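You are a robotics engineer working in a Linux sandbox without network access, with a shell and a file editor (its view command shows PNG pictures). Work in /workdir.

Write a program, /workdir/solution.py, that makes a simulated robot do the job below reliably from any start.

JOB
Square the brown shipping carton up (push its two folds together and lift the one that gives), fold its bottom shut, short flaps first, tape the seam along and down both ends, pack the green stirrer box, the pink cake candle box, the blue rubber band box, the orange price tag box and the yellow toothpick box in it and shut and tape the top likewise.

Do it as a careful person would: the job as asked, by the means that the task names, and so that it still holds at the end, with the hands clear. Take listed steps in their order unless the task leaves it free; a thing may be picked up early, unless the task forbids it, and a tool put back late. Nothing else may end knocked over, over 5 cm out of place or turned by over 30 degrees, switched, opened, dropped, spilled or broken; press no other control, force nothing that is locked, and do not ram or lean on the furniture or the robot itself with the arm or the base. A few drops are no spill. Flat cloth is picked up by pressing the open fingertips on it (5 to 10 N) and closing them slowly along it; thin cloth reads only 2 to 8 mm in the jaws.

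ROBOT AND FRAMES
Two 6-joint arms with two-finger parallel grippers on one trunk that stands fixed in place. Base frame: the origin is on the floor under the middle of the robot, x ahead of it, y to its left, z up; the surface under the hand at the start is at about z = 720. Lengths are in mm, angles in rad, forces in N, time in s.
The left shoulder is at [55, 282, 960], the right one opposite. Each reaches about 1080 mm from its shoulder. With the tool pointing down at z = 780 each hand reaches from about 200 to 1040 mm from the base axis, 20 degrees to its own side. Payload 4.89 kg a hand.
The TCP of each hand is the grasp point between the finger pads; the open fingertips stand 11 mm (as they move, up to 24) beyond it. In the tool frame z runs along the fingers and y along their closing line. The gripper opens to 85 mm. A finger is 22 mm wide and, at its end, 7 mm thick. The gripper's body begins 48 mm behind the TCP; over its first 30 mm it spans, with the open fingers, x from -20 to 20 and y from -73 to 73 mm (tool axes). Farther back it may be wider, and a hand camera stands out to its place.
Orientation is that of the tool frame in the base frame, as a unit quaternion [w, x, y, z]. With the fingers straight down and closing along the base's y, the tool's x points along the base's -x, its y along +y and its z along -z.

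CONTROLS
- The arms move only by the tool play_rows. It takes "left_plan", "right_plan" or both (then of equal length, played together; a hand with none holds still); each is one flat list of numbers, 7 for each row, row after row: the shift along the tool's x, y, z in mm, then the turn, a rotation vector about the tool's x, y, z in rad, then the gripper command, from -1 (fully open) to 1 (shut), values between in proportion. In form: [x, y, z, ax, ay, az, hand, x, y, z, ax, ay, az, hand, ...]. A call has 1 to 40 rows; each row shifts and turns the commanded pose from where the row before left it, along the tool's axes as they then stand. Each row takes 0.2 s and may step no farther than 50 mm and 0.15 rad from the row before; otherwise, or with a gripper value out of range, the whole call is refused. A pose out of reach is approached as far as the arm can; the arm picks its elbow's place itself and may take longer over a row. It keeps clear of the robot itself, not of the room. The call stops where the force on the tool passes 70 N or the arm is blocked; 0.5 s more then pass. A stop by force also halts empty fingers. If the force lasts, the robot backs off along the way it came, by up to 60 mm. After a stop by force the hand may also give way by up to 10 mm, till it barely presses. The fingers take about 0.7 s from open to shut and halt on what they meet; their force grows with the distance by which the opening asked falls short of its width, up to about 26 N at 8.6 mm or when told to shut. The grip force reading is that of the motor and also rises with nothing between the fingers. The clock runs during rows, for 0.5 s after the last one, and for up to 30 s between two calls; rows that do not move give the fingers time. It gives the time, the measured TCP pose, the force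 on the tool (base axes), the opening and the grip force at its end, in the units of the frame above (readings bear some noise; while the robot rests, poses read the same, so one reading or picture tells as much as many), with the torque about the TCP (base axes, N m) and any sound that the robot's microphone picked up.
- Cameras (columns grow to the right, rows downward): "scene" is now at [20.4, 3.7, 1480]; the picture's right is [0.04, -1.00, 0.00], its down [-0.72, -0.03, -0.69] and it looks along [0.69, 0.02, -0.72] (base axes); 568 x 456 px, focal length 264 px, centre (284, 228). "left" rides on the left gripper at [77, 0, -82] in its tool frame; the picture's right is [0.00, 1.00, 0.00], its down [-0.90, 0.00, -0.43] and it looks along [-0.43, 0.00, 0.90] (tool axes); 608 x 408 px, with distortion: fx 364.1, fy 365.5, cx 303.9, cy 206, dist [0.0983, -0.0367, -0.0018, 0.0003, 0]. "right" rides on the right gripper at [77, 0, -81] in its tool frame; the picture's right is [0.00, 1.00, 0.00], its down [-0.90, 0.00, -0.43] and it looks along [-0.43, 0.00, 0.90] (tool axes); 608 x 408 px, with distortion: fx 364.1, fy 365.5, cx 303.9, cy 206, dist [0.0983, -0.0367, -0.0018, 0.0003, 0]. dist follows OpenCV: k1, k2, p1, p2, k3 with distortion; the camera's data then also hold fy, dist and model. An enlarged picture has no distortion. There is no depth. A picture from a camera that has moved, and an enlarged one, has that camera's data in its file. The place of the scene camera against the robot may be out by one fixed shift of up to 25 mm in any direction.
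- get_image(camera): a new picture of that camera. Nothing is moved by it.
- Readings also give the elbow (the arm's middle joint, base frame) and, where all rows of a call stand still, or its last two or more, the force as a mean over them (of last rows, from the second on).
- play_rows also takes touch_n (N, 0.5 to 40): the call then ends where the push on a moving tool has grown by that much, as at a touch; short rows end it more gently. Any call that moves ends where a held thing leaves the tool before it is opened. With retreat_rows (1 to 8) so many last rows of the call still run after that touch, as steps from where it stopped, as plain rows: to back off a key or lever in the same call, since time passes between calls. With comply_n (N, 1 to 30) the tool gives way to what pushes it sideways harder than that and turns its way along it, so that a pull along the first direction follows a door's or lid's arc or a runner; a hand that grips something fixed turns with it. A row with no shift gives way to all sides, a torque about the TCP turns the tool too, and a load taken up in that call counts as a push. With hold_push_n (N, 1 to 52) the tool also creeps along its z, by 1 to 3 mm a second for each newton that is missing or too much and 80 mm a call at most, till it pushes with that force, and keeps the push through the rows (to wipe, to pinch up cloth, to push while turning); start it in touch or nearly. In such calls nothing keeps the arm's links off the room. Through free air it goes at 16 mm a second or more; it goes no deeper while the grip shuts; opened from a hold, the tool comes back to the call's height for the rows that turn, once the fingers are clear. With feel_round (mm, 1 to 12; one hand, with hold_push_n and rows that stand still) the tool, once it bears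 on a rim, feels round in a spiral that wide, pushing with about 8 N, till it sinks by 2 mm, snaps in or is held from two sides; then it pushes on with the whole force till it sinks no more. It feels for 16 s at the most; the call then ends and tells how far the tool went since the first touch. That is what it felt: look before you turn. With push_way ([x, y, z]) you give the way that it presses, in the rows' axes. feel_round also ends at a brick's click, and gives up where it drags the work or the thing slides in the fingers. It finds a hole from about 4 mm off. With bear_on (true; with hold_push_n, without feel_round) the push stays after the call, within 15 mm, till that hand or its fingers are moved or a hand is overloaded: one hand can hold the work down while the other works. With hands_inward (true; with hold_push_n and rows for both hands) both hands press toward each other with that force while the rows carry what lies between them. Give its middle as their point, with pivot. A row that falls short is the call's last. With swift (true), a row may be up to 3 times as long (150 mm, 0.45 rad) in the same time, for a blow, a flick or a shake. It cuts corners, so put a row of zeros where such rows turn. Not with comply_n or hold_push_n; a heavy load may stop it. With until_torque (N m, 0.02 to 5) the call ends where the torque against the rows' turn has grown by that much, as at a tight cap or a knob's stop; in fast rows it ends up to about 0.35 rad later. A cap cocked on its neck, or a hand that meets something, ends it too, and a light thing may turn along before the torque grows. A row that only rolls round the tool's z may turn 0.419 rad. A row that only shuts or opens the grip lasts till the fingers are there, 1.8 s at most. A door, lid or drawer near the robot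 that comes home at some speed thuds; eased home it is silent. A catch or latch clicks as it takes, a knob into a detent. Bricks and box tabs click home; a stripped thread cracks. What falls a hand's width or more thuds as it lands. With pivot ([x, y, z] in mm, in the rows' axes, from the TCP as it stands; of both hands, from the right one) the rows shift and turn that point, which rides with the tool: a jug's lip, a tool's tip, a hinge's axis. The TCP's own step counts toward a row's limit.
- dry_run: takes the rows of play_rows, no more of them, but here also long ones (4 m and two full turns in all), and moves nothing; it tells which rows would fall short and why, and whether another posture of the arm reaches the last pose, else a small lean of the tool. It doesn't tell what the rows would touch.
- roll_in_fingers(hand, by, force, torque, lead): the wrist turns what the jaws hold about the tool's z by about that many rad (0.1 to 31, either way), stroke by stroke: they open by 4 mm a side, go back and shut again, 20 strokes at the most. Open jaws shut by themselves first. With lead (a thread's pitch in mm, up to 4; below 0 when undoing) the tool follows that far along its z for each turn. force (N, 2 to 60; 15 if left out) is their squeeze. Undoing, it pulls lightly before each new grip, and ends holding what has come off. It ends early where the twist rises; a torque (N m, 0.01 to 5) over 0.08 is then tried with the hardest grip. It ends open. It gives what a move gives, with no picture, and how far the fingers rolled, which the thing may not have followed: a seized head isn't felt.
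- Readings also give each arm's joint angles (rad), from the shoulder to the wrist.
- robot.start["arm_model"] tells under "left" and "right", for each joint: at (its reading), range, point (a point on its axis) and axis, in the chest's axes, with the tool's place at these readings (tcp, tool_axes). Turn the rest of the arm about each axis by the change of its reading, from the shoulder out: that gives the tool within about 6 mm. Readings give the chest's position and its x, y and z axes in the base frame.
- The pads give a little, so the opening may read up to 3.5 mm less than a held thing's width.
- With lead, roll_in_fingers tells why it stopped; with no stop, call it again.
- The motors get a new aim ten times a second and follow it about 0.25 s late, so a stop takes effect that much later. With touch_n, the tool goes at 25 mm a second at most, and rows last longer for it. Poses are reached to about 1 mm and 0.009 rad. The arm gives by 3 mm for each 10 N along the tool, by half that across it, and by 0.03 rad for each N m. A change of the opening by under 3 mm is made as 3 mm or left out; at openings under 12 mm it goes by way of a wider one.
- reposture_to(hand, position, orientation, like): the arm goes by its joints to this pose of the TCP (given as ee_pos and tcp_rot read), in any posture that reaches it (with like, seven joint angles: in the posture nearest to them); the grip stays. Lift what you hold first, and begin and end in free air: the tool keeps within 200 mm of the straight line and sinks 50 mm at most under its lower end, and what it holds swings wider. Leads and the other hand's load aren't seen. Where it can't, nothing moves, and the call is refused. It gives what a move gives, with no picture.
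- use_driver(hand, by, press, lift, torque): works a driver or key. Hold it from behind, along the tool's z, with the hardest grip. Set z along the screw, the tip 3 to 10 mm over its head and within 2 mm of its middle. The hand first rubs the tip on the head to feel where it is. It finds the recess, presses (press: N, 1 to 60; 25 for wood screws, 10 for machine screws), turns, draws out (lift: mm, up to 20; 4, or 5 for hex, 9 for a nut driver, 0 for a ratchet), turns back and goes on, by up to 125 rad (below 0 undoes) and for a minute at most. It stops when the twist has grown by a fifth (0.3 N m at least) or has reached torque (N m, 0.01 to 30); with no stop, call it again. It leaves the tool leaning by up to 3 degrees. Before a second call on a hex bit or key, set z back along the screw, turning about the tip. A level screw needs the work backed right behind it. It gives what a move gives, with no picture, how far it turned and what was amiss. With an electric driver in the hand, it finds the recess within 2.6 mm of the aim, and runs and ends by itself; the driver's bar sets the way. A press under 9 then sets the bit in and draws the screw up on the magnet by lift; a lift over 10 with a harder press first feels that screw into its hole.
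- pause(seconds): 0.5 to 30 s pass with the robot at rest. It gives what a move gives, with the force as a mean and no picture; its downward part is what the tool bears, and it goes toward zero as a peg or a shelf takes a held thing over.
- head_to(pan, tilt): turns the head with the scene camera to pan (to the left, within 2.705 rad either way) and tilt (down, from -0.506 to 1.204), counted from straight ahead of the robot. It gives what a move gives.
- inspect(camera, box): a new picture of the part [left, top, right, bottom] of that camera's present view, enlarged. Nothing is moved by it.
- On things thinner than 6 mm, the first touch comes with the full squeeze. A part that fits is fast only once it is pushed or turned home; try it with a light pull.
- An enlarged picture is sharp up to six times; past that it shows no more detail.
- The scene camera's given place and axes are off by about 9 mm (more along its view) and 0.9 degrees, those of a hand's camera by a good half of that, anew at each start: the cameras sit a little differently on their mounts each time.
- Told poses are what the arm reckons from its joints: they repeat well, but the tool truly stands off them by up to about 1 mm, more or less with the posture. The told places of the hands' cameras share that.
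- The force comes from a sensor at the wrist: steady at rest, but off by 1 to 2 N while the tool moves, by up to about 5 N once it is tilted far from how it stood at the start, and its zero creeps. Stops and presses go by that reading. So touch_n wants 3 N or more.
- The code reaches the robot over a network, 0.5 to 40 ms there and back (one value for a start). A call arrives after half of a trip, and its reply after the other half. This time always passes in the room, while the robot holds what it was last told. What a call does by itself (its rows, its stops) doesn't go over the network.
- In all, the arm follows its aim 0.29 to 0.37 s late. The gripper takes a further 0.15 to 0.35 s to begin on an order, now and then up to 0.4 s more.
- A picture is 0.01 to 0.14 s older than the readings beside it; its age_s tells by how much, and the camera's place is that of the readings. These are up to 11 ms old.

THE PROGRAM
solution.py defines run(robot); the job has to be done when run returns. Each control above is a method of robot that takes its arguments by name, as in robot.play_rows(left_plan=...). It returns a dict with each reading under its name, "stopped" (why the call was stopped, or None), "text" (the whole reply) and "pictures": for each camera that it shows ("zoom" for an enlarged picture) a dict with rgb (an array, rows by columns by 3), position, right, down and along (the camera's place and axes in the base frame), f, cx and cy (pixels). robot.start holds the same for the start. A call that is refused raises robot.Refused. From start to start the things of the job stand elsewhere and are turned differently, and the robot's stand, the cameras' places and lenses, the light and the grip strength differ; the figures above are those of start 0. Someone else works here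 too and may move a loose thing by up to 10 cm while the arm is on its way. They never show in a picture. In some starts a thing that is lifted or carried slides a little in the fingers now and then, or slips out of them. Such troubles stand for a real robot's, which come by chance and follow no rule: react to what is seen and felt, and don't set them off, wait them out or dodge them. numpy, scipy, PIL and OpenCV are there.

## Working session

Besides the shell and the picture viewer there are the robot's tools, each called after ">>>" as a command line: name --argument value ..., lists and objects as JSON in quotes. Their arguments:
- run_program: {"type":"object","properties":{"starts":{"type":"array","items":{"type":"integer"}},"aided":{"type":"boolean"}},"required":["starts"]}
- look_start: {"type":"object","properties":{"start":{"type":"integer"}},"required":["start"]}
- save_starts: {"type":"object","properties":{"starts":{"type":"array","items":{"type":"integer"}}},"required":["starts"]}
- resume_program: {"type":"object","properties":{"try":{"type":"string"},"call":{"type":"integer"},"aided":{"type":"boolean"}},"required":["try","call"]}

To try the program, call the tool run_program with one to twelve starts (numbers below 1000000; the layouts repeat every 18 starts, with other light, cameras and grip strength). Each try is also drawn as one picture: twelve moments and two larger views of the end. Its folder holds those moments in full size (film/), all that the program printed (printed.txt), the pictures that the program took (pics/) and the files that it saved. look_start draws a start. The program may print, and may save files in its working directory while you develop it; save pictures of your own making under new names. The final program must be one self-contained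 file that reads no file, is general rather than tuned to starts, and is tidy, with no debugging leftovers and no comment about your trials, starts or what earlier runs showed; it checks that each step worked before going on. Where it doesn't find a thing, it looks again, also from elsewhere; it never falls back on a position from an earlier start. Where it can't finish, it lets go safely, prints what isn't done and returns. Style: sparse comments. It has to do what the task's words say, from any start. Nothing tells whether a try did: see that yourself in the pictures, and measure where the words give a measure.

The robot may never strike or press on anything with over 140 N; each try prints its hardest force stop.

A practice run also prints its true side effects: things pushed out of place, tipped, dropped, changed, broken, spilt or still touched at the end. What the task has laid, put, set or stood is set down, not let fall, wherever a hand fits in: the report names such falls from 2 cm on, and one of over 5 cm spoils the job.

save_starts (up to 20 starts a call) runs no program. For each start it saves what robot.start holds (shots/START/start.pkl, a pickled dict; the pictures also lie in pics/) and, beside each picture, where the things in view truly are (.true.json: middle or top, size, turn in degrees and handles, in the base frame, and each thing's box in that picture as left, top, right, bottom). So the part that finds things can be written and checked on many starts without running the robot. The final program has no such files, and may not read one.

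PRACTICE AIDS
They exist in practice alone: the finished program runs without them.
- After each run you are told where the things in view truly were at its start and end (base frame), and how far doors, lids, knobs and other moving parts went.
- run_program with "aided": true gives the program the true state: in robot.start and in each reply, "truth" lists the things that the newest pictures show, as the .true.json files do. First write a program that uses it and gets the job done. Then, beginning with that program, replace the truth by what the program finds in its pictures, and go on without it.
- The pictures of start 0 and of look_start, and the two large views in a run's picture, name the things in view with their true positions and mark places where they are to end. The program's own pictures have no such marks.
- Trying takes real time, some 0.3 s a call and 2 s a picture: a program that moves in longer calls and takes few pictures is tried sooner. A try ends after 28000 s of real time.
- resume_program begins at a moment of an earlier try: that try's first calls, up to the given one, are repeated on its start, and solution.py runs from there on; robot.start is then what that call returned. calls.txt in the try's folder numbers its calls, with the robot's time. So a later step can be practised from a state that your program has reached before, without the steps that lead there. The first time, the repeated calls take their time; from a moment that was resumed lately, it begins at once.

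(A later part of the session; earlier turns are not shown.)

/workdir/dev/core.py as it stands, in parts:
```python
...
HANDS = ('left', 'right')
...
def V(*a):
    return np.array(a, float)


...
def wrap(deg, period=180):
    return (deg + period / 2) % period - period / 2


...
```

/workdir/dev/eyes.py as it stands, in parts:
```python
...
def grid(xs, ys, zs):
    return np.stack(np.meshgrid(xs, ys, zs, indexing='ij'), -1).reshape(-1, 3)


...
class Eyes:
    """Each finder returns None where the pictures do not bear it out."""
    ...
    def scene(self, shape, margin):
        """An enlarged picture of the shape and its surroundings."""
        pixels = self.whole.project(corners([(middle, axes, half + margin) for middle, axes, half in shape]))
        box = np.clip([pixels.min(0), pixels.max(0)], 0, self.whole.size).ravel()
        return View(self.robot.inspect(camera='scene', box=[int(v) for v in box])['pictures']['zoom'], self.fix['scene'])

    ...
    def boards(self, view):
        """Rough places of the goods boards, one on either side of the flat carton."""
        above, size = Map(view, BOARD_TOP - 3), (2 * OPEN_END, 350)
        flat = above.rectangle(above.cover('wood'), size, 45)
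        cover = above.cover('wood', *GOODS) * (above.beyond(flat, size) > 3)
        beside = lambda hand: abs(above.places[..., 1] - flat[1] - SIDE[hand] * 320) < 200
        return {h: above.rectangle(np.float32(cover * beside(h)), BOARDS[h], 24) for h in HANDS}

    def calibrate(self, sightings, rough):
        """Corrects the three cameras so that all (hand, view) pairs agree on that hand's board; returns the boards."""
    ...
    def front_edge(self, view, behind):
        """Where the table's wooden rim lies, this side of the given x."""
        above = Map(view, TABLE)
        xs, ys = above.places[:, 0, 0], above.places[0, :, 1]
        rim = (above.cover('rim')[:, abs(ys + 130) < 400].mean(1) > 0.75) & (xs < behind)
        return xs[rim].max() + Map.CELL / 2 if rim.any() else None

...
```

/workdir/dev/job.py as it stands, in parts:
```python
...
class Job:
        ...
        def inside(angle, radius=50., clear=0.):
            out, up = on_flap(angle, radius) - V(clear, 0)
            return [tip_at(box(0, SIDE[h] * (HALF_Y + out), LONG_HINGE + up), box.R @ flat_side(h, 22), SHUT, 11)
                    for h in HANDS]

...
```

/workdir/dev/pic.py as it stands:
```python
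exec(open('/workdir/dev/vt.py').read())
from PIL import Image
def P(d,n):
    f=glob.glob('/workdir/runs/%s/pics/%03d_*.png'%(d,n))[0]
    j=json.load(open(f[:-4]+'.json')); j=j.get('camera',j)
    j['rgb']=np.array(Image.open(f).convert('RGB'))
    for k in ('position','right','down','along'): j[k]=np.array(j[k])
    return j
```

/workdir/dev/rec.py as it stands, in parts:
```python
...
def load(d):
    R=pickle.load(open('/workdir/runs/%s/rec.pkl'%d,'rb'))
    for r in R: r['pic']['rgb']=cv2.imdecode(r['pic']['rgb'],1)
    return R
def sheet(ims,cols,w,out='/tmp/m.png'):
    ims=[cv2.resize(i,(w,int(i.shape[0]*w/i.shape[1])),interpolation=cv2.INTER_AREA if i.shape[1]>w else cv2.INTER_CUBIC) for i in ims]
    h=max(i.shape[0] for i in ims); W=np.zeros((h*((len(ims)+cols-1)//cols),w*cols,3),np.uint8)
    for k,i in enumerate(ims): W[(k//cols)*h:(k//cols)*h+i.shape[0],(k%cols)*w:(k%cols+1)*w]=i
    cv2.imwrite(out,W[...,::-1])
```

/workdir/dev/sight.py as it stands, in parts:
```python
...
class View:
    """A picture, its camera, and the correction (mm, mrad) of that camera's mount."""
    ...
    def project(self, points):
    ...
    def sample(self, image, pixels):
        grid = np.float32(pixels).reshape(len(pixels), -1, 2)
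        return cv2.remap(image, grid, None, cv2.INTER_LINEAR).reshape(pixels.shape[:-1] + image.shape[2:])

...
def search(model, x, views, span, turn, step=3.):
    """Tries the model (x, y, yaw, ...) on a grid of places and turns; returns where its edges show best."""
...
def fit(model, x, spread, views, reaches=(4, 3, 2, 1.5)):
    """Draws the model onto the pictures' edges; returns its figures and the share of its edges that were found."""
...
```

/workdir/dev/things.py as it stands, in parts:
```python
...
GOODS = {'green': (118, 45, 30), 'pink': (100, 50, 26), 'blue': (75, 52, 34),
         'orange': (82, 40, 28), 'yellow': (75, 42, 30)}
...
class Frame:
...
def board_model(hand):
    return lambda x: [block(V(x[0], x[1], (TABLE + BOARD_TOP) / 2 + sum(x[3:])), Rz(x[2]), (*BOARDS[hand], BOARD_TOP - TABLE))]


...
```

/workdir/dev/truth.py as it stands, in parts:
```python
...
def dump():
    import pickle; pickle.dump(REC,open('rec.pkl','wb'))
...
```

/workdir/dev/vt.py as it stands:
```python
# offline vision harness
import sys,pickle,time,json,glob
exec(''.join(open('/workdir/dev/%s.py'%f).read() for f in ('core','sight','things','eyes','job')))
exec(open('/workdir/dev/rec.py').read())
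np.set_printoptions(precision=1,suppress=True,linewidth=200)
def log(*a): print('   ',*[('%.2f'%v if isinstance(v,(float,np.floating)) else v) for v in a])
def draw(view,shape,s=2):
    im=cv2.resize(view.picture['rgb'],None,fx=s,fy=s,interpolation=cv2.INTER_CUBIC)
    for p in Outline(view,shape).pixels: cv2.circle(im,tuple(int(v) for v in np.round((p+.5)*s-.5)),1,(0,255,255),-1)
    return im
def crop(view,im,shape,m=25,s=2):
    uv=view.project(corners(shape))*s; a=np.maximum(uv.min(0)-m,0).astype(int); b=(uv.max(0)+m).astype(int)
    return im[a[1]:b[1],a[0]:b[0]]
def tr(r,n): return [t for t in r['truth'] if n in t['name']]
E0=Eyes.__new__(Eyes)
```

View /tmp/m.png

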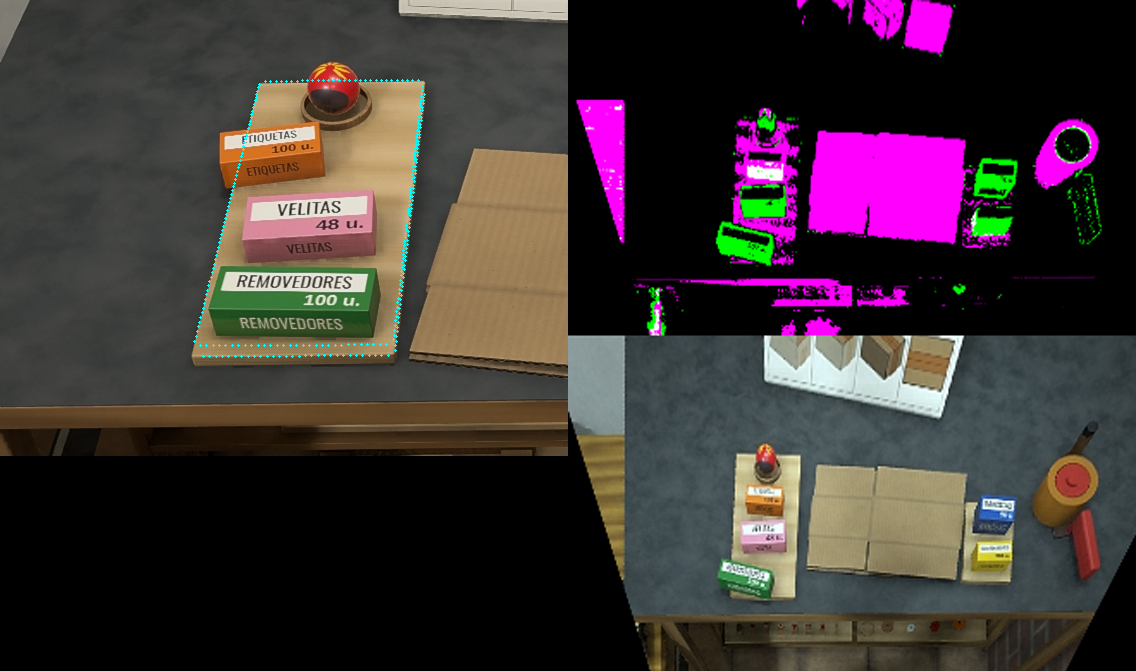

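```bash
cd /workdir; ls shots | tr '\n' ' '; echo; ls shots/0 shots/0/pics; python3 - <<'EOF'
import json,glob,os
j=json.load(open(glob.glob('/workdir/shots/0/pics/*scene.true.json')[0])); print(str(j)[:1500])
for d in sorted(glob.glob('/workdir/runs/0[23]*')):
    if int(os.path.basename(d)[:3])>=28: print(os.path.basename(d),os.path.exists(d+'/rec.pkl'),len(glob.glob(d+'/pics/*.png')),end=' | ')
EOF
nproc; cat dev/devlog.py
```

```text
0 1 10 11 12 13 14 15 16 17 2 3 4 5 6 7 8 9 
shots/0:
pics
start.pkl

shots/0/pics:
000_left.json
000_left.png
000_left.true.json
000_right.json
000_right.png
000_right.true.json
000_scene.json
000_scene.png
000_scene.true.json
{'time_s': 0.0, 'things': [{'name': 'brown shipping carton', 'centre': [739.0, 10.0, 722.0], 'size': [210.0, 101.0, 4.0], 'yaw': -96.0, 'tilt': 0, 'foot_top_z': [720.0, 723.0]}, {'name': 'green stirrer box', 'centre': [625.0, 222.0, 747.0], 'size': [118.0, 45.0, 30.0], 'yaw': -92.0, 'tilt': 0, 'foot_top_z': [732.0, 762.0], 'box': [209, 238, 245, 255]}, {'name': 'brown shipping carton inside', 'top': [695.0, 14.0, 793.0], 'size': [198.0, 128.0], 'yaw': -96.0}, {'name': 'pink cake candle box', 'centre': [710.0, 222.0, 745.0], 'size': [100.0, 50.0, 26.0], 'yaw': -86.0, 'tilt': 0, 'foot_top_z': [732.0, 758.0], 'box': [217, 223, 245, 237]}, {'name': 'blue rubber band box', 'centre': [755.0, -306.0, 749.0], 'size': [75.0, 52.0, 34.0], 'yaw': -96.0, 'tilt': 0, 'foot_top_z': [732.0, 766.0], 'box': [358, 216, 381, 233]}, {'name': 'orange price tag box', 'centre': [792.0, 222.0, 746.0], 'size': [82.0, 40.0, 28.0], 'yaw': -93.0, 'tilt': 0, 'foot_top_z': [732.0, 760.0], 'box': [223, 209, 246, 221]}, {'name': 'yellow toothpick box', 'centre': [665.0, -302.0, 747.0], 'size': [75.0, 42.0, 30.0], 'yaw': -90.0, 'tilt': 0, 'foot_top_z':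 [732.0, 762.0], 'box': [360, 235, 385, 249]}, {'name': 'long goods board', 'centre': [750.0, 222.0, 730.0], 'size': [150.0, 330.0, 20.0], 'yaw': -90.0, 'tilt': 0, 'foot_top_z': [720.0, 740.0], 'box': [205, 198, 257, 261]}, {'name': 'short goods board', 'centre': [713.0, -304.0, 726.0], 'size': [110.0, 180.0, 12.0], 'yaw': -93.0, 'tilt': 0, 'foot_top_z': [720.0,
028_start0 True 44 | 028_start1 True 144 | 028_start12 True 97 | 028_start3 True 140 | 028_start4 True 92 | 028_start9 True 131 | 029_start110 True 125 | 029_start130 True 47 | 029_start149 True 40 | 029_start168 True 100 | 029_start187 True 98 | 029_start206 True 113 | 029_start226 True 104 | 029_start245 True 100 | 029_start264 True 126 | 029_start283 True 125 | 029_start302 True 109 | 029_start321 True 97 | 030_start130 True 2 | 031_start264 True 4 | 032_start130 True 121 | 032_start149 True 131 | 032_start187 True 72 | 032_start302 True 32 | 032_start321 True 125 | 032_start340 True 126 | 032_start359 True 120 | 032_start360 True 123 | 032_start379 True 124 | 032_start399 True 124 | 032_start423 True 123 | 032_start443 True 121 | 033_start456 True 77 | 033_start476 True 84 | 033_start496 True 76 | 033_start516 True 80 | 033_start535 True 86 | 033_start542 True 73 | 033_start565 True 83 | 033_start590 True 72 | 033_start599 True 33 | 033_start628 True 78 | 033_start641 True 75 | 033_start649 True 72 | 034_start666 True 79 | 034_start696 True 79 | 034_start703 True 75 | 034_start736 True 79 | 035_start666 True 198 | 035_start696 True 192 | 035_start703 True 196 | 035_start736 True 196 | 036_start1008 False 72 | 036_start1029 False 76 | 036_start1048 False 79 | 036_start1071 False 81 | 036_start1095 False 31 | 036_start1115 False 73 | 036_start1121 False 76 | 036_start1144 False 72 | 036_start1154 False 78 | 036_start1183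 False 30 | 036_start1196 False 80 | 036_start1212 False 80 | 2


np.set_printoptions(precision=1, suppress=True, linewidth=200)
import sys, pickle, traceback
REC=[]; LOG=[]; STATE={}
def log(*a):
    f=lambda v:('%.2f'%v if abs(v)<1.01 else '%.1f'%v) if isinstance(v,(float,np.floating)) else str(v)
    LOG.append('%.0f '%STATE['job'].arms.now['t']+' '.join(map(f,a)))
def things(r):
    T=r.get('truth',[]); return T['things'] if isinstance(T,dict) else T
def note(job,*names):
    if not STATE.get('aided'): return ''
    job.eyes.scene([block(V(720,-70,820),np.eye(3),(300,420,240))],0)
    T={t['name'].replace('brown shipping ',''):t for t in REC[-1]['truth']}; s=[]
    if 'carton' in T and 'carton back wall' in T: s.append('w %s y%.0f'%(((V(*T['carton']['centre'])+T['carton back wall']['centre'])/2).round().astype(int),wrap(T['carton']['yaw'])))
    for k,t in T.items():
        if 'now' in t and (abs(t['now'])>4) and k not in('carton right wall','carton left wall'): s.append('%s %.0f'%(''.join(w[0] for w in k.split()[1:]),t['now']))
        if any(n in k for n in names): s.append('%s %s y%.0f t%s'%(k[:6],[int(v) for v in t['centre']],t['yaw'],t['tilt']))
    return '| '+'; '.join(s)
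class Spy:
    def __init__(s,robot): s.robot=robot
    def __getattr__(s,k):
        f=getattr(s.robot,k)
        if k not in('get_image','inspect'): return f
        def g(**kw):
            r=f(**kw); p=dict(next(iter(r['pictures'].values()))); p['rgb']=cv2.imencode('.png',p['rgb'])[1]
            fr=sys._getframe(1); names=[]
            while fr and len(names)<4: names.append(fr.f_code.co_name); fr=fr.f_back
            j=STATE.get('job'); STATE['aided']='truth' in r and NOTES
            REC.append(dict(tag='<'.join(n for n in names[1:] if n[0]!='<'),cam=kw['camera'],pic=p,truth=things(r),t=j.arms.now['t'] if j else 0,line=len(LOG),
                poses={h:j.arms.pose(h) for h in HANDS} if j else None,fix=j.eyes.fix[kw['camera']].copy() if j else None))
            return r
        return g
_init=Job.__init__
def init(s,robot): _init(s,robot); STATE['job']=s
Job.__init__=init
_let=Job.let_go
def let(s): LOG.append(traceback.format_exc()[-700:]); note(s); _let(s)
Job.let_go=let
_run=run
def run(robot):
    try: MAIN(Spy(robot))
    except Exception: LOG.append(traceback.format_exc()); print(LOG[-1][-400:])
    open('log.txt','w').write('\n'.join(LOG)+'\n'); pickle.dump(REC,open('rec.pkl','wb'))
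MAIN=_run; NOTES=True
```

```bash
cd /workdir; cat > dev/ds.py <<'EOF'
# survey data set: DS[start] = (whole, table, 8 sightings); TR[layout] = truth by name
exec(open('/workdir/dev/pic.py').read())
import os
def truth(n):
    T={}
    for f in glob.glob('/workdir/shots/%d/pics/*.true.json'%(n%18)):
        for t in json.load(open(f))['things']: T[t['name']]=t
    return T
def dataset():
    C='/tmp/ds.pkl'; DS=pickle.load(open(C,'rb')) if os.path.exists(C) else {}
    for d in sorted(glob.glob('/workdir/runs/0*_start*')):
        b=os.path.basename(d); n=int(b.split('start')[1])
        if int(b[:3])<29 or n in DS: continue
        if os.path.exists(d+'/rec.pkl'):
            R=pickle.load(open(d+'/rec.pkl','rb'))[:10]
            if [r['cam'] for r in R]!=['scene']*4+['left','right']*3: continue
            for r in R: r['pic']['rgb']=cv2.imdecode(r['pic']['rgb'],1)
            DS[n]=[r['pic'] for r in R]
        else:
            fs=[os.path.basename(f) for f in sorted(glob.glob(d+'/pics/*.png'))][3:13]
            if len(fs)==10: DS[n]=[P(b,int(f[:3])) for f in fs]
    pickle.dump(DS,open(C,'wb')); return DS
CAMS=['scene']*4+['left','right']*3
EOF
cat > /tmp/t3.py <<'EOF'
exec(open('/workdir/dev/ds.py').read())
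DS=dataset(); print(len(DS),sorted(DS))
L=log; log=lambda *a:0
for n in sorted(DS):
    T=truth(n); E=Eyes.__new__(Eyes); E.fix={c:np.zeros(6) for c in ('scene',)+HANDS}
    vs=[View(p,E.fix[c]) for p,c in zip(DS[n],CAMS)]
    rough=E.boards(vs[1]); sh=[]
    log=lambda *a: sh.append(a)
    B=E.calibrate([(HANDS[i%2],v) for i,v in enumerate(vs[2:])],rough)
    s='%4d L%2d '%(n,n%18)+' '.join('%2d'%(a[3]*100) for a in sh if a[0]=='board')+' z '+' '.join('%3d'%a[2][3] for a in sh[:2])
    if B:
        s+=' | '+' '.join('%2d'%v for v in sh[-1][2])
        for h,k in zip(HANDS,('long','short')): s+=' %s'%np.int32(np.round((B[h].o-T[k+' goods board']['centre'])[:2]))
        s+=' fix %s'%np.int32(E.fix['scene'])+' e %s'%(E.front_edge(vs[1],B['left'](-160,0)[0]))
    print(s,flush=True)
EOF
time python3 /tmp/t3.py
```

```text
47 [110, 130, 149, 168, 187, 206, 226, 245, 264, 283, 302, 321, 340, 359, 360, 379, 399, 423, 443, 456, 476, 496, 516, 535, 542, 565, 590, 599, 628, 641, 649, 666, 696, 703, 736, 1008, 1029, 1048, 1071, 1095, 1115, 1121, 1144, 1154, 1183, 1196, 1212]
 110 L 2 79 82 84 77 67 79 75 75 z   4  -8 | 81 97 87 78 89 79 73 75 [1 0] [ 0 -1] fix [  4   5 -10  -8  -8 -25] e 550.0
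 130 L 4 78 81 89 74 94 73 70 74 z  17   6 | 81 83 86 77 94 71 69 73 [1 1] [1 1] fix [ 10  -6  22  -7  -2 -15] e 650.0
 149 L 5 79 89 94 83 98 76 86 76 z  -2 -10 | 85 97 94 79 99 75 81 76 [1 1] [ 1 -1] fix [  5   8 -17  -3  -7 -19] e 598.0
 168 L 6 66 90 94 78 68 90 70 77 z -18   9 | 59 85 94 77 91 90 69 76 [ 0 -1] [ 0 -1] fix [17 36  3 13  7  2] e 546.0
 187 L 7 78 90 65 71 91 82 75 76 z   4   3 | 89 93 65 62 88 81 75 73 [0 1] [-1  0] fix [-2 -3 35 15  0  8] e 598.0Traceback (most recent call last):
  File "/tmp/t3.py", line 13, in <module>
    for h,k in zip(HANDS,('long','short')): s+=' %s'%np.int32(np.round((B[h].o-T[k+' goods board']['centre'])[:2]))
                                                                               ~^^^^^^^^^^^^^^^^^^
KeyError: 'long goods board'

real	1m14.678s
user	1m14.604s
sys	0m4.230s
```

```bash
cd /workdir; cat > /tmp/t4.py <<'EOF'
exec(open('/workdir/dev/pic.py').read())
TR={k:{} for k in range(18)}
for k in range(18):
    for f in glob.glob('/workdir/shots/%d/pics/*.true.json'%k):
        for t in json.load(open(f))['things']: TR[k][t['name']]=t
import os
for d in sorted(glob.glob('/workdir/runs/0*_start*')):
    b=os.path.basename(d); n=int(b.split('start')[1])
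    if int(b[:3]) in (28,29,32,35) and os.path.exists(d+'/rec.pkl'):
        R=pickle.load(open(d+'/rec.pkl','rb'))[:10]
        if [r['cam'] for r in R]!=['scene']*4+['left','right']*3: continue
        for r in R:
            for t in r['truth']:
                o=TR[n%18].setdefault(t['name'],t)
                if 'centre' in t and np.linalg.norm(np.array(o['centre'])-t['centre'])>2: print('differs',b,t['name'],o['centre'],t['centre'])
for k in TR: print(k,[ (n[:5],TR[k].get(n,{}).get('centre')) for n in ('long goods board','short goods board','brown shipping carton')], [ (n,t.get('centre')) for n,t in TR[k].items() if 'gun' in n or 'disp' in n])
print(list(TR[0]))
pickle.dump(TR,open('/workdir/dev/TR.pkl','wb'))
EOF
python3 /tmp/t4.py | cut -c1-260
```

```text
differs 029_start283 lid right corner tab [337.0, 638.0, 645.0] [338.0, 636.0, 639.0]
differs 029_start283 lid right corner tab [337.0, 638.0, 645.0] [335.0, 638.0, 634.0]
differs 029_start283 lid right corner tab [337.0, 638.0, 645.0] [333.0, 637.0, 631.0]
differs 029_start283 lid front flap [481.0, 642.0, 644.0] [482.0, 640.0, 639.0]
differs 029_start283 lid right corner tab [337.0, 638.0, 645.0] [332.0, 636.0, 625.0]
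differs 029_start283 lid front flap [481.0, 642.0, 644.0] [480.0, 640.0, 634.0]
differs 029_start283 lid front flap [481.0, 642.0, 644.0] [478.0, 639.0, 630.0]
0 [('long ', [750.0, 222.0, 730.0]), ('short', [713.0, -304.0, 726.0]), ('brown', [739.0, 10.0, 722.0])] [('red tape gun', [758.0, -478.0, 749.0])]
1 [('long ', [846.0, 181.0, 730.0]), ('short', [795.0, -368.0, 726.0]), ('brown', [808.0, -48.0, 722.0])] [('red tape gun', [843.0, -517.0, 749.0])]
2 [('long ', [748.0, 217.0, 730.0]), ('short', [676.0, -306.0, 726.0]), ('brown', [763.0, 9.0, 722.0])] [('red tape gun', [760.0, -473.0, 749.0])]
3 [('long ', [742.0, 217.0, 730.0]), ('short', [670.0, -311.0, 726.0]), ('brown', [736.0, 7.0, 722.0])] [('red tape gun', [753.0, -475.0, 749.0])]
4 [('long ', [834.0, 118.0, 730.0]), ('short', [787.0, -398.0, 726.0]), ('brown', [849.0, -99.0, 722.0])] [('red tape gun', [849.0, -576.0, 749.0])]
5 [('long ', [800.0, 222.0, 730.0]), ('short', [711.0, -303.0, 726.0]), ('brown', [754.0, 24.0, 722.0])] [('red tape gun', [810.0, -473.0, 749.0])]
6 [('long ', [752.0, 211.0, 730.0]), ('short', [705.0, -321.0, 726.0]), ('brown', [703.0, -7.0, 722.0])] [('red tape gun', [760.0, -473.0, 749.0])]
7 [('long ', [793.0, 229.0, 730.0]), ('short', [747.0, -309.0, 726.0]), ('brown', [780.0, 2.0, 722.0])] [('red tape gun', [803.0, -489.0, 749.0])]
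8 [('long ', [785.0, 166.0, 730.0]), ('short', [774.0, -355.0, 726.0]), ('brown', [812.0, -48.0, 722.0])] [('red tape gun', [794.0, -518.0, 749.0])]
9 [('long ', [850.0, 222.0, 730.0]), ('short', [785.0, -317.0, 726.0]), ('brown', [774.0, 13.0, 722.0])] [('red tape gun', [860.0, -490.0, 749.0])]
10 [('long ', [751.0, 224.0, 730.0]), ('short', [693.0, -313.0, 726.0]), ('brown', [731.0, 14.0, 722.0])] [('red tape gun', [766.0, -489.0, 749.0])]
11 [('long ', [796.0, 218.0, 730.0]), ('short', [768.0, -308.0, 726.0]), ('brown', [780.0, 2.0, 722.0])] [('red tape gun', [808.0, -478.0, 749.0])]
12 [('long ', [850.0, 222.0, 730.0]), ('short', [803.0, -318.0, 726.0]), ('brown', [795.0, 8.0, 722.0])] [('red tape gun', [884.0, -485.0, 749.0])]
13 [('long ', [850.0, 222.0, 730.0]), ('short', [798.0, -329.0, 726.0]), ('brown', [792.0, 17.0, 722.0])] [('red tape gun', [849.0, -483.0, 749.0])]
14 [('long ', [750.0, 222.0, 730.0]), ('short', [717.0, -320.0, 726.0]), ('brown', [769.0, 6.0, 722.0])] [('red tape gun', [748.0, -485.0, 749.0])]
15 [('long ', [747.0, 112.0, 730.0]), ('short', [703.0, -401.0, 726.0]), ('brown', [762.0, -97.0, 722.0])] [('red tape gun', [760.0, -573.0, 749.0])]
16 [('long ', [787.0, 175.0, 730.0]), ('short', [722.0, -377.0, 726.0]), ('brown', [793.0, -46.0, 722.0])] [('red tape gun', [804.0, -539.0, 749.0])]
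17 [('long ', [798.0, 220.0, 730.0]), ('short', [763.0, -318.0, 726.0]), ('brown', [769.0, -8.0, 722.0])] [('red tape gun', [808.0, -483.0, 749.0])]
['brown shipping carton', 'green stirrer box', 'brown shipping carton inside', 'pink cake candle box', 'blue rubber band box', 'orange price tag box', 'yellow toothpick box', 'long goods board', 'short goods board', 'brown shipping carton right bottom flap', '
```

```bash
cd /workdir; python3 - <<'EOF'
s=open('dev/ds.py').read()
a=s.index('def truth'); b=s.index('def dataset')
s=s[:a]+"TR=pickle.load(open('/workdir/dev/TR.pkl','rb')); truth=lambda n:TR[n%18]\n"+s[b:]
open('dev/ds.py','w').write(s)
EOF
cat > dev/tall.py <<'EOF'
import os
os.environ['OMP_NUM_THREADS']='1'; os.environ['OPENBLAS_NUM_THREADS']='1'
exec(open('/workdir/dev/ds.py').read())
cv2.setNumThreads(1)
DS=dataset()
def one(n):
    global log
    T=truth(n); E=Eyes.__new__(Eyes); E.fix={c:np.zeros(6) for c in ('scene',)+HANDS}
    vs=[View(p,E.fix[c]) for p,c in zip(DS[n],CAMS)]
    sh=[]; log=lambda *a: sh.append(a)
    rough=E.boards(vs[1]); t0=time.time()
    B=E.calibrate([(HANDS[i%2],v) for i,v in enumerate(vs[2:])],rough)
    s='%4d L%2d '%(n,n%18)+' '.join('%2d'%(a[3]*100) for a in sh if a[0]=='board')+' z '+' '.join('%3d'%a[2][3] for a in sh[:2])
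    if B:
        s+=' | '+' '.join('%2d'%v for v in sh[-1][2])
        for h,k in zip(HANDS,('long','short')): s+=' %s'%np.int32(np.round((B[h].o-T[k+' goods board']['centre'])[:2]))
        s+=' fix %s'%np.int32(E.fix['scene'])+' e %s'%(E.front_edge(vs[1],B['left'](-160,0)[0]))
    return n,s+' %.0fs'%(time.time()-t0),E.fix
from multiprocessing import Pool
ns=[int(a) for a in sys.argv[1:]] or sorted(DS); F={}
for n,s,f in Pool(2).imap(one,ns): print(s,flush=True); F[n]=f
if len(sys.argv)==1: pickle.dump(F,open('/tmp/fix.pkl','wb'))
EOF
time python3 dev/tall.py
```

```text
 110 L 2 79 82 84 77 67 79 75 75 z   4  -8 | 81 97 87 78 89 79 73 75 [1 0] [ 0 -1] fix [  4   5 -10  -8  -8 -25] e 550.0 11s
 130 L 4 78 81 89 74 94 73 70 74 z  17   6 | 81 83 86 77 94 71 69 73 [1 1] [1 1] fix [ 10  -6  22  -7  -2 -15] e 650.0 11s
 149 L 5 79 89 94 83 98 76 86 76 z  -2 -10 | 85 97 94 79 99 75 81 76 [1 1] [ 1 -1] fix [  5   8 -17  -3  -7 -19] e 598.0 13s
 168 L 6 66 90 94 78 68 90 70 77 z -18   9 | 59 85 94 77 91 90 69 76 [ 0 -1] [ 0 -1] fix [17 36  3 13  7  2] e 546.0 12s
 187 L 7 78 90 65 71 91 82 75 76 z   4   3 | 89 93 65 62 88 81 75 73 [0 1] [-1  0] fix [-2 -3 35 15  0  8] e 598.0 12s
 206 L 8 64 92 77 78 96 77 71 72 z   1   0 | 71 86 67 78 95 76 70 73 [0 0] [-1  1] fix [ 6 -5 14  0 -5 -6] e 598.0 10s
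 226 L10 72 89 70 96 97 74 99 71 z   6   0 | 75 97 67 95 98 73 99 69 [ 0 -1] [-1 -2] fix [-16   4   3  -1   0 -11] e 546.0 10s
 245 L11 80 86 68 98 95 90 94 72 z   1  10 | 93 83 68 99 95 86 94 73 [0 0] [ 0 -1] fix [-14   8  -6  -8 -10   4] e 598.0 11s
 264 L12 67 92 91 55 89 82 68 100 z  -8 -33 | 70 93 91 51 88 67 67 97 [-1 -1] [ 1 -1] fix [ -4 -35  -1 -12  30   4] e 650.0 11s
 283 L13 64 91 94 67 92 80 75 76 z   9  -4 | 69 95 94 59 95 70 74 78 [ 0 -1] [-2  0] fix [ 0  6  9  3 19 -4] e 646.0 11s
 302 L14 57 83 92 94 97 88 72 75 z  13  19 | 67 85 93 98 97 83 74 73 [0 0] [1 0] fix [ 13  43   6  14 -12 -14] e 542.0 11s
 321 L15 92 92 91 76 90 79 65 76 z -16  -7 | 85 91 91 75 88 79 64 77 [0 1] [2 1] fix [ 11   0 -11   4   0  16] e 546.0 10s
 340 L16 92 94 68 67 97 84 98 76 z -29 -16 | 69 84 65 68 97 84 98 76 [2 0] [1 0] fix [ 11   4 -17  11 -15   0] e 598.0 12s
 359 L17 82 85 71 100 62 89 99 69 z   8  18 | 75 83 70 100 90 89 100 69 [0 0] [ 0 -1] fix [-12  12  -4 -13 -11   2] e 594.0 11s
 360 L 0 72 85 97 78 97 81 71 76 z  13   8 | 77 97 97 76 96 81 71 76 [1 0] [ 2 -1] fix [12  8  6 -3  0 -4] e 550.0 14s
 379 L 1 63 81 63 85 86 73 95 75 z -11  11 | 70 79 63 86 86 69 95 75 [2 1] [0 1] fix [ -1  -4   7   1 -13  25] e 638.0 14s
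 399 L 3 76 89 92 81 93 79 83 71 z  22  25 | 86 93 94 81 91 84 84 72 [0 0] [-2  0] fix [ -3   6  18 -12  -3   4] e 546.0 13s
 423 L 9 66 97 86 56 93 90 61 77 z -12 -24 | 67 97 85 54 93 90 61 77 [0 1] [2 2] fix [  7  -6   3  10   7 -18] e 646.0 13s
 443 L11 85 85 82 61 95 92 70 80 z   4  -4 | 95 85 74 64 94 88 70 81 [ 0 -1] [-1 -2] fix [ 0 11 11 14 15  2] e 598.0 13s
 456 L 6 79 84 94 77 90 88 58 76 z  10  12 | 73 94 94 76 91 91 62 76 [0 1] [1 0] fix [ 7  9  3 -9  5  3] e 546.0 13s
 476 L 8 64 93 63 97 96 73 94 79 z  -9   4 | 72 88 64 98 96 76 94 78 [0 1] [-1  0] fix [ -3   0  -1   0 -16   7] e 598.0 13s
 496 L10 69 88 71 82 79 83 98 78 z  -9 -24 | 75 97 70 82 98 84 97 76 [0 0] [-1 -1] fix [-18   8 -30  -4   8 -11] e 546.0 14s
 516 L12 70 93 73 71 90 79 93 75 z -19  -8 | 68 84 68 73 90 71 93 75 [-1  0] [0 1] fix [  9   0  -6   6 -13   3] e 646.0 12s
 535 L13 76 93 67 98 93 91 86 73 z  -4   0 | 57 92 66 98 94 88 89 71 [0 1] [-1  0] fix [-19  15 -10   0   5   9] e 646.0 13s
 542 L 2 68 95 86 60 89 93 80 76 z -14 -17 | 71 94 79 59 92 91 76 77 [-1  1] [-1  2] fix [ -1 -18   3   1   0  -1] e 546.0 13s
 565 L 7 84 93 66 79 87 81 97 71 z -18 -11 | 85 91 66 81 87 82 97 71 [0 0] [-1 -1] fix [ -4   6 -18   4 -12   1] e 598.0 13s
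 590 L14 66 90 93 68 88 79 71 76 z   0  -5 | 70 97 93 64 87 73 70 76 [0 0] [1 0] fix [ 4  3  3  3  7 -3] e 550.0 13s
 599 L 5 73 92 72 67 98 80 80 77 z  -7 -17 | 69 94 70 68 97 77 78 76 [ 0 -1] [-2 -2] fix [-19   5 -13   1  14  -1] e 594.0 13s
 628 L16 70 86 68 98 97 75 94 69 z -18  16 | 76 91 68 99 98 75 99 69 [0 0] [0 0] fix [-17   5  15  -4  -1   5] e 598.0 13s
 641 L11 87 87 94 60 95 79 71 79 z -13 -25 | 95 87 95 59 94 81 70 76 [0 2] [2 0] fix [ 12   0 -12   8   7 -11] e 598.0 13s
 649 L 1 70 90 64 55 82 81 75 76 z -23 -15 | 74 89 62 59 87 79 83 76 [0 1] [0 1] fix [ 7 -3  1 14 -1 12] e 646.0 13s
 666 L 0 74 95 87 59 97 84 92 76 z -26 -28 | 72 88 70 59 97 83 90 75 [ 0 -1] [ 0 -1] fix [  0   6 -16  15   0 -13] e 546.0 13s
 696 L12 71 95 94 80 98 89 67 78 z   0   6 | 78 91 94 80 91 84 68 78 [-1  1] [0 1] fix [18  5  0 -5 -1 11] e 646.0 14s
 703 L 1 71 88 82 93 65 78 67 74 z   2   7 | 65 92 82 88 87 78 65 73 [0 1] [1 0] fix [ 8 17 -2  2 -5  1] e 646.0 13s
 736 L16 78 93 98 79 97 86 66 77 z   8   1 | 62 84 98 78 97 87 70 77 [0 0] [0 0] fix [-2 24 -1  4 14 11] e 598.0 13s
1008 L 0 70 97 65 77 92 80 100 72 z -24 -23 | 69 96 66 77 92 76 99 71 [ 0 -1] [-1  0] fix [-10  -5 -17   3  -8  -2] e 546.0 13s
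1029 L 3 73 94 74 79 94 83 89 76 z -18 -10 | 82 96 69 79 92 85 88 76 [ 0 -1] [ 0 -1] fix [  7   3 -22  -2  -6  10] e 546.0 13s
1048 L 4 87 81 71 61 91 91 71 75 z -28 -19 | 88 84 68 60 92 92 72 75 [0 0] [ 1 -1] fix [  7  -7 -15   9  -2   3] e 650.0 12s
1071 L 9 69 90 77 97 86 83 85 84 z  10   8 | 76 98 82 95 86 82 88 82 [0 0] [-1  1] fix [  0   3  12  -6 -11 -14] e 646.0 13s
1095 L15 92 40 67 25 86 26 82 25 z  -5  -3 12s
1115 L17 86 88 90 77 98 78 93 74 z -20   0 | 68 92 74 77 97 81 91 74 [-1 -1] [ 1 -2] fix [ 15  11 -11   8 -19   6] e 598.0 13s
1121 L 5 66 94 91 83 98 76 87 72 z  10  18 | 70 96 82 87 97 78 84 73 [0 1] [0 0] fix [-3  0 21 -3 -2 11] e 598.0 13s
1144 L10 82 97 99 79 98 82 76 78 z  -4  -4 | 83 90 93 79 97 82 73 78 [ 0 -1] [ 0 -1] fix [-4 15 -7  7  6  7] e 546.0 13s
1154 L 2 85 92 96 75 93 79 91 82 z   2   1 | 87 97 96 74 92 77 90 88 [0 0] [1 0] fix [16  5  1 -1  7  6] e 546.0 13s
1183 L13 58 79 74 97 95 84 93 71 z -16   0 | 61 80 66 96 93 88 92 71 [-1  0] [-2  1] fix [-14  42 -15  22   0  13] e 634.0 13s
1196 L 8 67 83 92 97 96 73 79 65 z  -9   7 | 57 87 74 95 95 73 78 71 [-1  0] [-1  0] fix [-8 25 26 19  5 -8] e 594.0 13s
1212 L 6 82 95 95 75 92 81 71 76 z -14 -12 | 77 97 93 75 93 82 70 76 [ 0 -1] [ 0 -2] fix [  3   1 -17   0   6  10] e 546.0 12s
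real	5m13.148s
user	9m23.791s
sys	0m37.604s
```

```bash
cd /workdir; cat > /tmp/t5.py <<'EOF'
exec(open('/workdir/dev/ds.py').read())
DS=dataset(); Z=np.zeros(6); ims=[]
for n in (1183,168,302,1196):
    v=View(DS[n][2],Z); m=board_model('left'); E=E0
    rough=E.boards(View(DS[n][1],Z))['left']
    for z in (-33,-20,-7,7,20,33):
        s=search(m,(*rough,z),[v],54,5); x,sh=fit(m,s,(15,15,3,10),[v]); print(n,z,s,x,'%.2f'%sh)
    ims.append(crop(v,v.picture['rgb'],m(x),25,1))
sheet(ims,4,300)
EOF
python3 /tmp/t5.py
```

```text
1183 -33 [890. 217.   0. -33.] [874.8 212.7   0.5 -13.2] 0.76
1183 -20 [890. 214.   0. -20.] [887.8 214.1   0.4 -17. ] 0.59
1183 -7 [869. 211.   0.  -7.] [871.3 211.3   0.5  -8.7] 0.57
1183 7 [857. 208.   0.   7.] [871.3 211.3   0.5  -8.7] 0.57
1183 20 [845. 205.   0.  20.] [871.2 211.2   0.5  -8.6] 0.57
1183 33 [833. 202.   0.  33.] [836.2 205.    0.5  29.9] 0.53
168 -33 [806.  246.    4.3 -33. ] [807.2 246.2   4.  -33.5] 0.69
168 -20 [797.  243.    4.3 -20. ] [795.6 243.2   4.1 -18.8] 0.66
168 -7 [797.  243.    4.3  -7. ] [782.9 239.    4.3   7.4] 0.65
168 7 [776.  237.    4.3   7. ] [767.6 235.7   4.   17.1] 0.65
168 20 [764.  234.    4.3  20. ] [767.5 235.6   4.   17.2] 0.65
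168 33 [752.  231.    4.3  33. ] [767.2 235.6   4.   17.6] 0.66
302 -33 [810. 234.   0. -33.] [818.5 237.3  -0.6 -43.1] 0.43
302 -20 [798. 231.   0. -20.] [806.8 234.1  -0.5 -28.2] 0.39
302 -7 [789. 231.   0.  -7.] [774.1 226.1  -0.3  13.1] 0.51
302 7 [786. 228.   0.   7.] [782.  226.   -0.2  13.3] 0.58
302 20 [777. 225.   0.  20.] [782.  226.   -0.2  13.3] 0.58
302 33 [756. 219.   0.  33.] [768.3 223.1  -0.3  21.1] 0.60
1196 -33 [817. 171.  -3. -33.] [819.7 171.9  -2.9 -35.5] 0.65
1196 -20 [808. 171.  -3. -20.] [799.  168.4  -3.   -9.5] 0.67
1196 -7 [796. 168.  -3.  -7.] [798.1 168.2  -2.9  -8.4] 0.66
1196 7 [796. 165.  -3.   7.] [788.9 165.7  -2.9  13.6] 0.57
1196 20 [775. 165.  -3.  20.] [773.7 163.5  -2.9  22.7] 0.62
1196 33 [763. 162.  -3.  33.] [773.7 163.5  -2.9  22.8] 0.62
```

View /tmp/m.png

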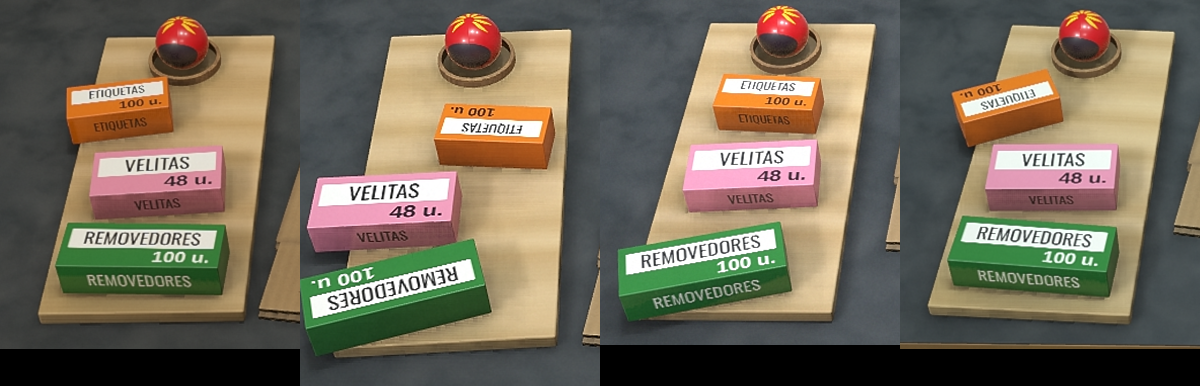

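```bash
cd /workdir; cat > /tmp/t6.py <<'EOF'
exec(open('/workdir/dev/ds.py').read())
DS=dataset(); F=pickle.load(open('/tmp/fix.pkl','rb'))
import colorsys
def hsv(c): h,s,v=colorsys.rgb_to_hsv(*c); return h*360,s,v
rows={}
for n in sorted(DS):
    T=truth(n)
    for cam,idx in (('scene',[1]),('left',[4,6,8]),('right',[5,7,9])):
        if n==1095 and cam=='right': continue
        got={}
        for i in idx:
            v=View(DS[n][i],F[n][cam]); rgb=np.float32(v.picture['rgb'])/255
            def take(k,pts):
                uv=v.project(pts); uv=uv[v.inside(uv)]
                if len(uv): got.setdefault(k,[]).append(v.sample(rgb,uv[None])[0])
            lb=T['long goods board']['centre']
            take('table',grid(np.arange(lb[0]-170,lb[0]+170,8),np.arange(lb[1]-700,lb[1]+200,8),[720.]))
            c=T['brown shipping carton']['centre']; take('card',grid(c[0]+np.arange(-40,41,5),c[1]+np.arange(-100,1,5),[732.]))
            for k in ('long','short'):
                t=T[k+' goods board']; L,W=(330,150) if k=='long' else (180,110); f=Frame((*t['centre'][:2],732),t['yaw']+90)
                take('board',np.array([f(x,s*(W/2-5)) for x in np.arange(-L/2+5,L/2,4) for s in (1,-1)]))
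            for k in GOODS:
                t=[t for q,t in T.items() if q.startswith(k) and 'box' in q][0]; a,b,h=GOODS[k]; f=Frame(t['centre'],t['yaw'])
                take(k,np.array([f(x,y,h/2) for x in np.linspace(-a*.45,a*.45,20) for y in np.linspace(-b*.42,b*.42,12)]))
        m={}
        for k,g in got.items():
            g=np.vstack(g); sat=1-g.min(1)/np.maximum(g.max(1),1e-3)
            if k=='table': g=g[(sat<0.3)&(g.max(1)<0.55)]
            if k in GOODS:
                if len(g)<200: continue
                m['label']=m.get('label',[])+[np.median(g[g.min(1)>=np.percentile(g.min(1),85)],0)]
                g=g[sat>np.percentile(sat,60)]
            m[k]=np.median(g,0)
        m['label']=np.median(m['label'],0)
        for k in m: rows.setdefault((cam,k),[]).append((n,m[k],m['table'],m['label']))
pickle.dump(rows,open('/tmp/col.pkl','wb'))
for (cam,k),r in rows.items():
    out=''
    for mode in (0,1,2):
        H=np.array([hsv(c if mode==0 else c/t*V(.27,.28,.29) if mode==1 else c/l*.8) for n,c,t,l in r])
        h0=np.median(H[:,0]); H[:,0]=h0+wrap(H[:,0]-h0,360)
        out+=' | h %4.0f..%4.0f s %.2f..%.2f v %.2f..%.2f'%(H[:,0].min(),H[:,0].max(),H[:,1].min(),H[:,1].max(),H[:,2].min(),H[:,2].max())
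    print('%-6s%-7s%2d'%(cam,k,len(r)),out)
EOF
python3 /tmp/t6.py
```

```text
scene table  47  | h   80.. 207 s 0.00..0.19 v 0.25..0.36 | h  210.. 210 s 0.07..0.07 v 0.29..0.29 | h  156.. 247 s 0.01..0.15 v 0.23..0.30
scene card   47  | h   32..  47 s 0.32..0.44 v 0.59..0.89 | h   32..  33 s 0.38..0.41 v 0.63..0.70 | h   28..  38 s 0.33..0.42 v 0.52..0.71
scene board  47  | h   33..  49 s 0.29..0.41 v 0.56..0.95 | h   30..  37 s 0.33..0.38 v 0.59..0.81 | h   30..  42 s 0.29..0.38 v 0.51..0.76
scene label  47  | h   24.. 192 s 0.00..0.11 v 0.87..1.00 | h  -45.. 311 s 0.00..0.08 v 0.79..1.02 | h    0..   0 s 0.00..0.00 v 0.80..0.80
scene green  47  | h   73.. 132 s 0.35..0.60 v 0.44..0.65 | h   76.. 127 s 0.33..0.55 v 0.48..0.54 | h   73.. 131 s 0.33..0.57 v 0.39..0.52
scene pink   47  | h  330.. 384 s 0.24..0.36 v 0.79..0.99 | h  320.. 375 s 0.22..0.35 v 0.75..0.95 | h  325.. 377 s 0.24..0.36 v 0.71..0.82
scene blue   47  | h  216.. 224 s 0.55..0.76 v 0.55..0.74 | h  217.. 224 s 0.58..0.74 v 0.56..0.66 | h  216.. 225 s 0.56..0.75 v 0.47..0.64
scene orange 47  | h   25..  33 s 0.63..0.81 v 0.72..0.96 | h   24..  34 s 0.60..0.80 v 0.73..0.91 | h   24..  33 s 0.61..0.80 v 0.64..0.79
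scene yellow 47  | h   44..  55 s 0.56..0.81 v 0.57..0.95 | h   45..  51 s 0.53..0.84 v 0.59..0.90 | h   43..  54 s 0.53..0.82 v 0.51..0.77
left  table  47  | h   45.. 210 s 0.02..0.22 v 0.23..0.36 | h  210.. 210 s 0.07..0.07 v 0.29..0.29 | h   77.. 212 s 0.02..0.17 v 0.22..0.29
left  card   47  | h   33..  54 s 0.24..0.46 v 0.53..0.80 | h   32..  34 s 0.37..0.41 v 0.57..0.73 | h   33..  38 s 0.32..0.43 v 0.49..0.64
left  board  47  | h   32..  62 s 0.20..0.43 v 0.59..0.92 | h   30..  36 s 0.33..0.39 v 0.67..0.81 | h   32..  41 s 0.27..0.39 v 0.56..0.74
left  label  47  | h  -83.. 179 s 0.00..0.12 v 0.76..1.00 | h   42.. 391 s 0.01..0.10 v 0.82..1.07 | h    0..   0 s 0.00..0.00 v 0.80..0.80
left  green  47  | h  117.. 136 s 0.47..0.64 v 0.34..0.57 | h  123.. 130 s 0.48..0.58 v 0.37..0.49 | h  120.. 133 s 0.48..0.60 v 0.33..0.46
left  pink   47  | h  314.. 350 s 0.26..0.40 v 0.63..0.98 | h  335.. 341 s 0.32..0.39 v 0.68..0.91 | h  327.. 346 s 0.29..0.39 v 0.58..0.79
left  orange 47  | h   25..  33 s 0.74..0.86 v 0.64..1.00 | h   25..  31 s 0.73..0.85 v 0.78..0.96 | h   26..  32 s 0.74..0.84 v 0.66..0.80
right table  46  | h   44.. 351 s 0.02..0.14 v 0.26..0.35 | h  210.. 210 s 0.07..0.07 v 0.29..0.29 | h  154.. 230 s 0.01..0.10 v 0.22..0.28
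right card   46  | h   31..  40 s 0.34..0.45 v 0.61..0.87 | h   32..  34 s 0.37..0.39 v 0.64..0.78 | h   31..  37 s 0.36..0.42 v 0.54..0.70
right board  46  | h   33..  45 s 0.27..0.39 v 0.65..0.91 | h   33..  38 s 0.29..0.33 v 0.66..0.77 | h   32..  40 s 0.29..0.36 v 0.57..0.73
right label  46  | h -101.. 202 s 0.00..0.07 v 0.88..1.00 | h  169.. 398 s 0.01..0.06 v 0.84..1.06 | h    0..   0 s 0.00..0.00 v 0.80..0.80
right blue   46  | h  216.. 221 s 0.64..0.76 v 0.63..0.83 | h  217.. 221 s 0.67..0.74 v 0.66..0.74 | h  217.. 221 s 0.65..0.74 v 0.55..0.67
right yellow 46  | h   47..  57 s 0.69..0.81 v 0.69..0.99 | h   48..  56 s 0.69..0.81 v 0.62..0.94 | h   47..  54 s 0.69..0.81 v 0.59..0.80
```

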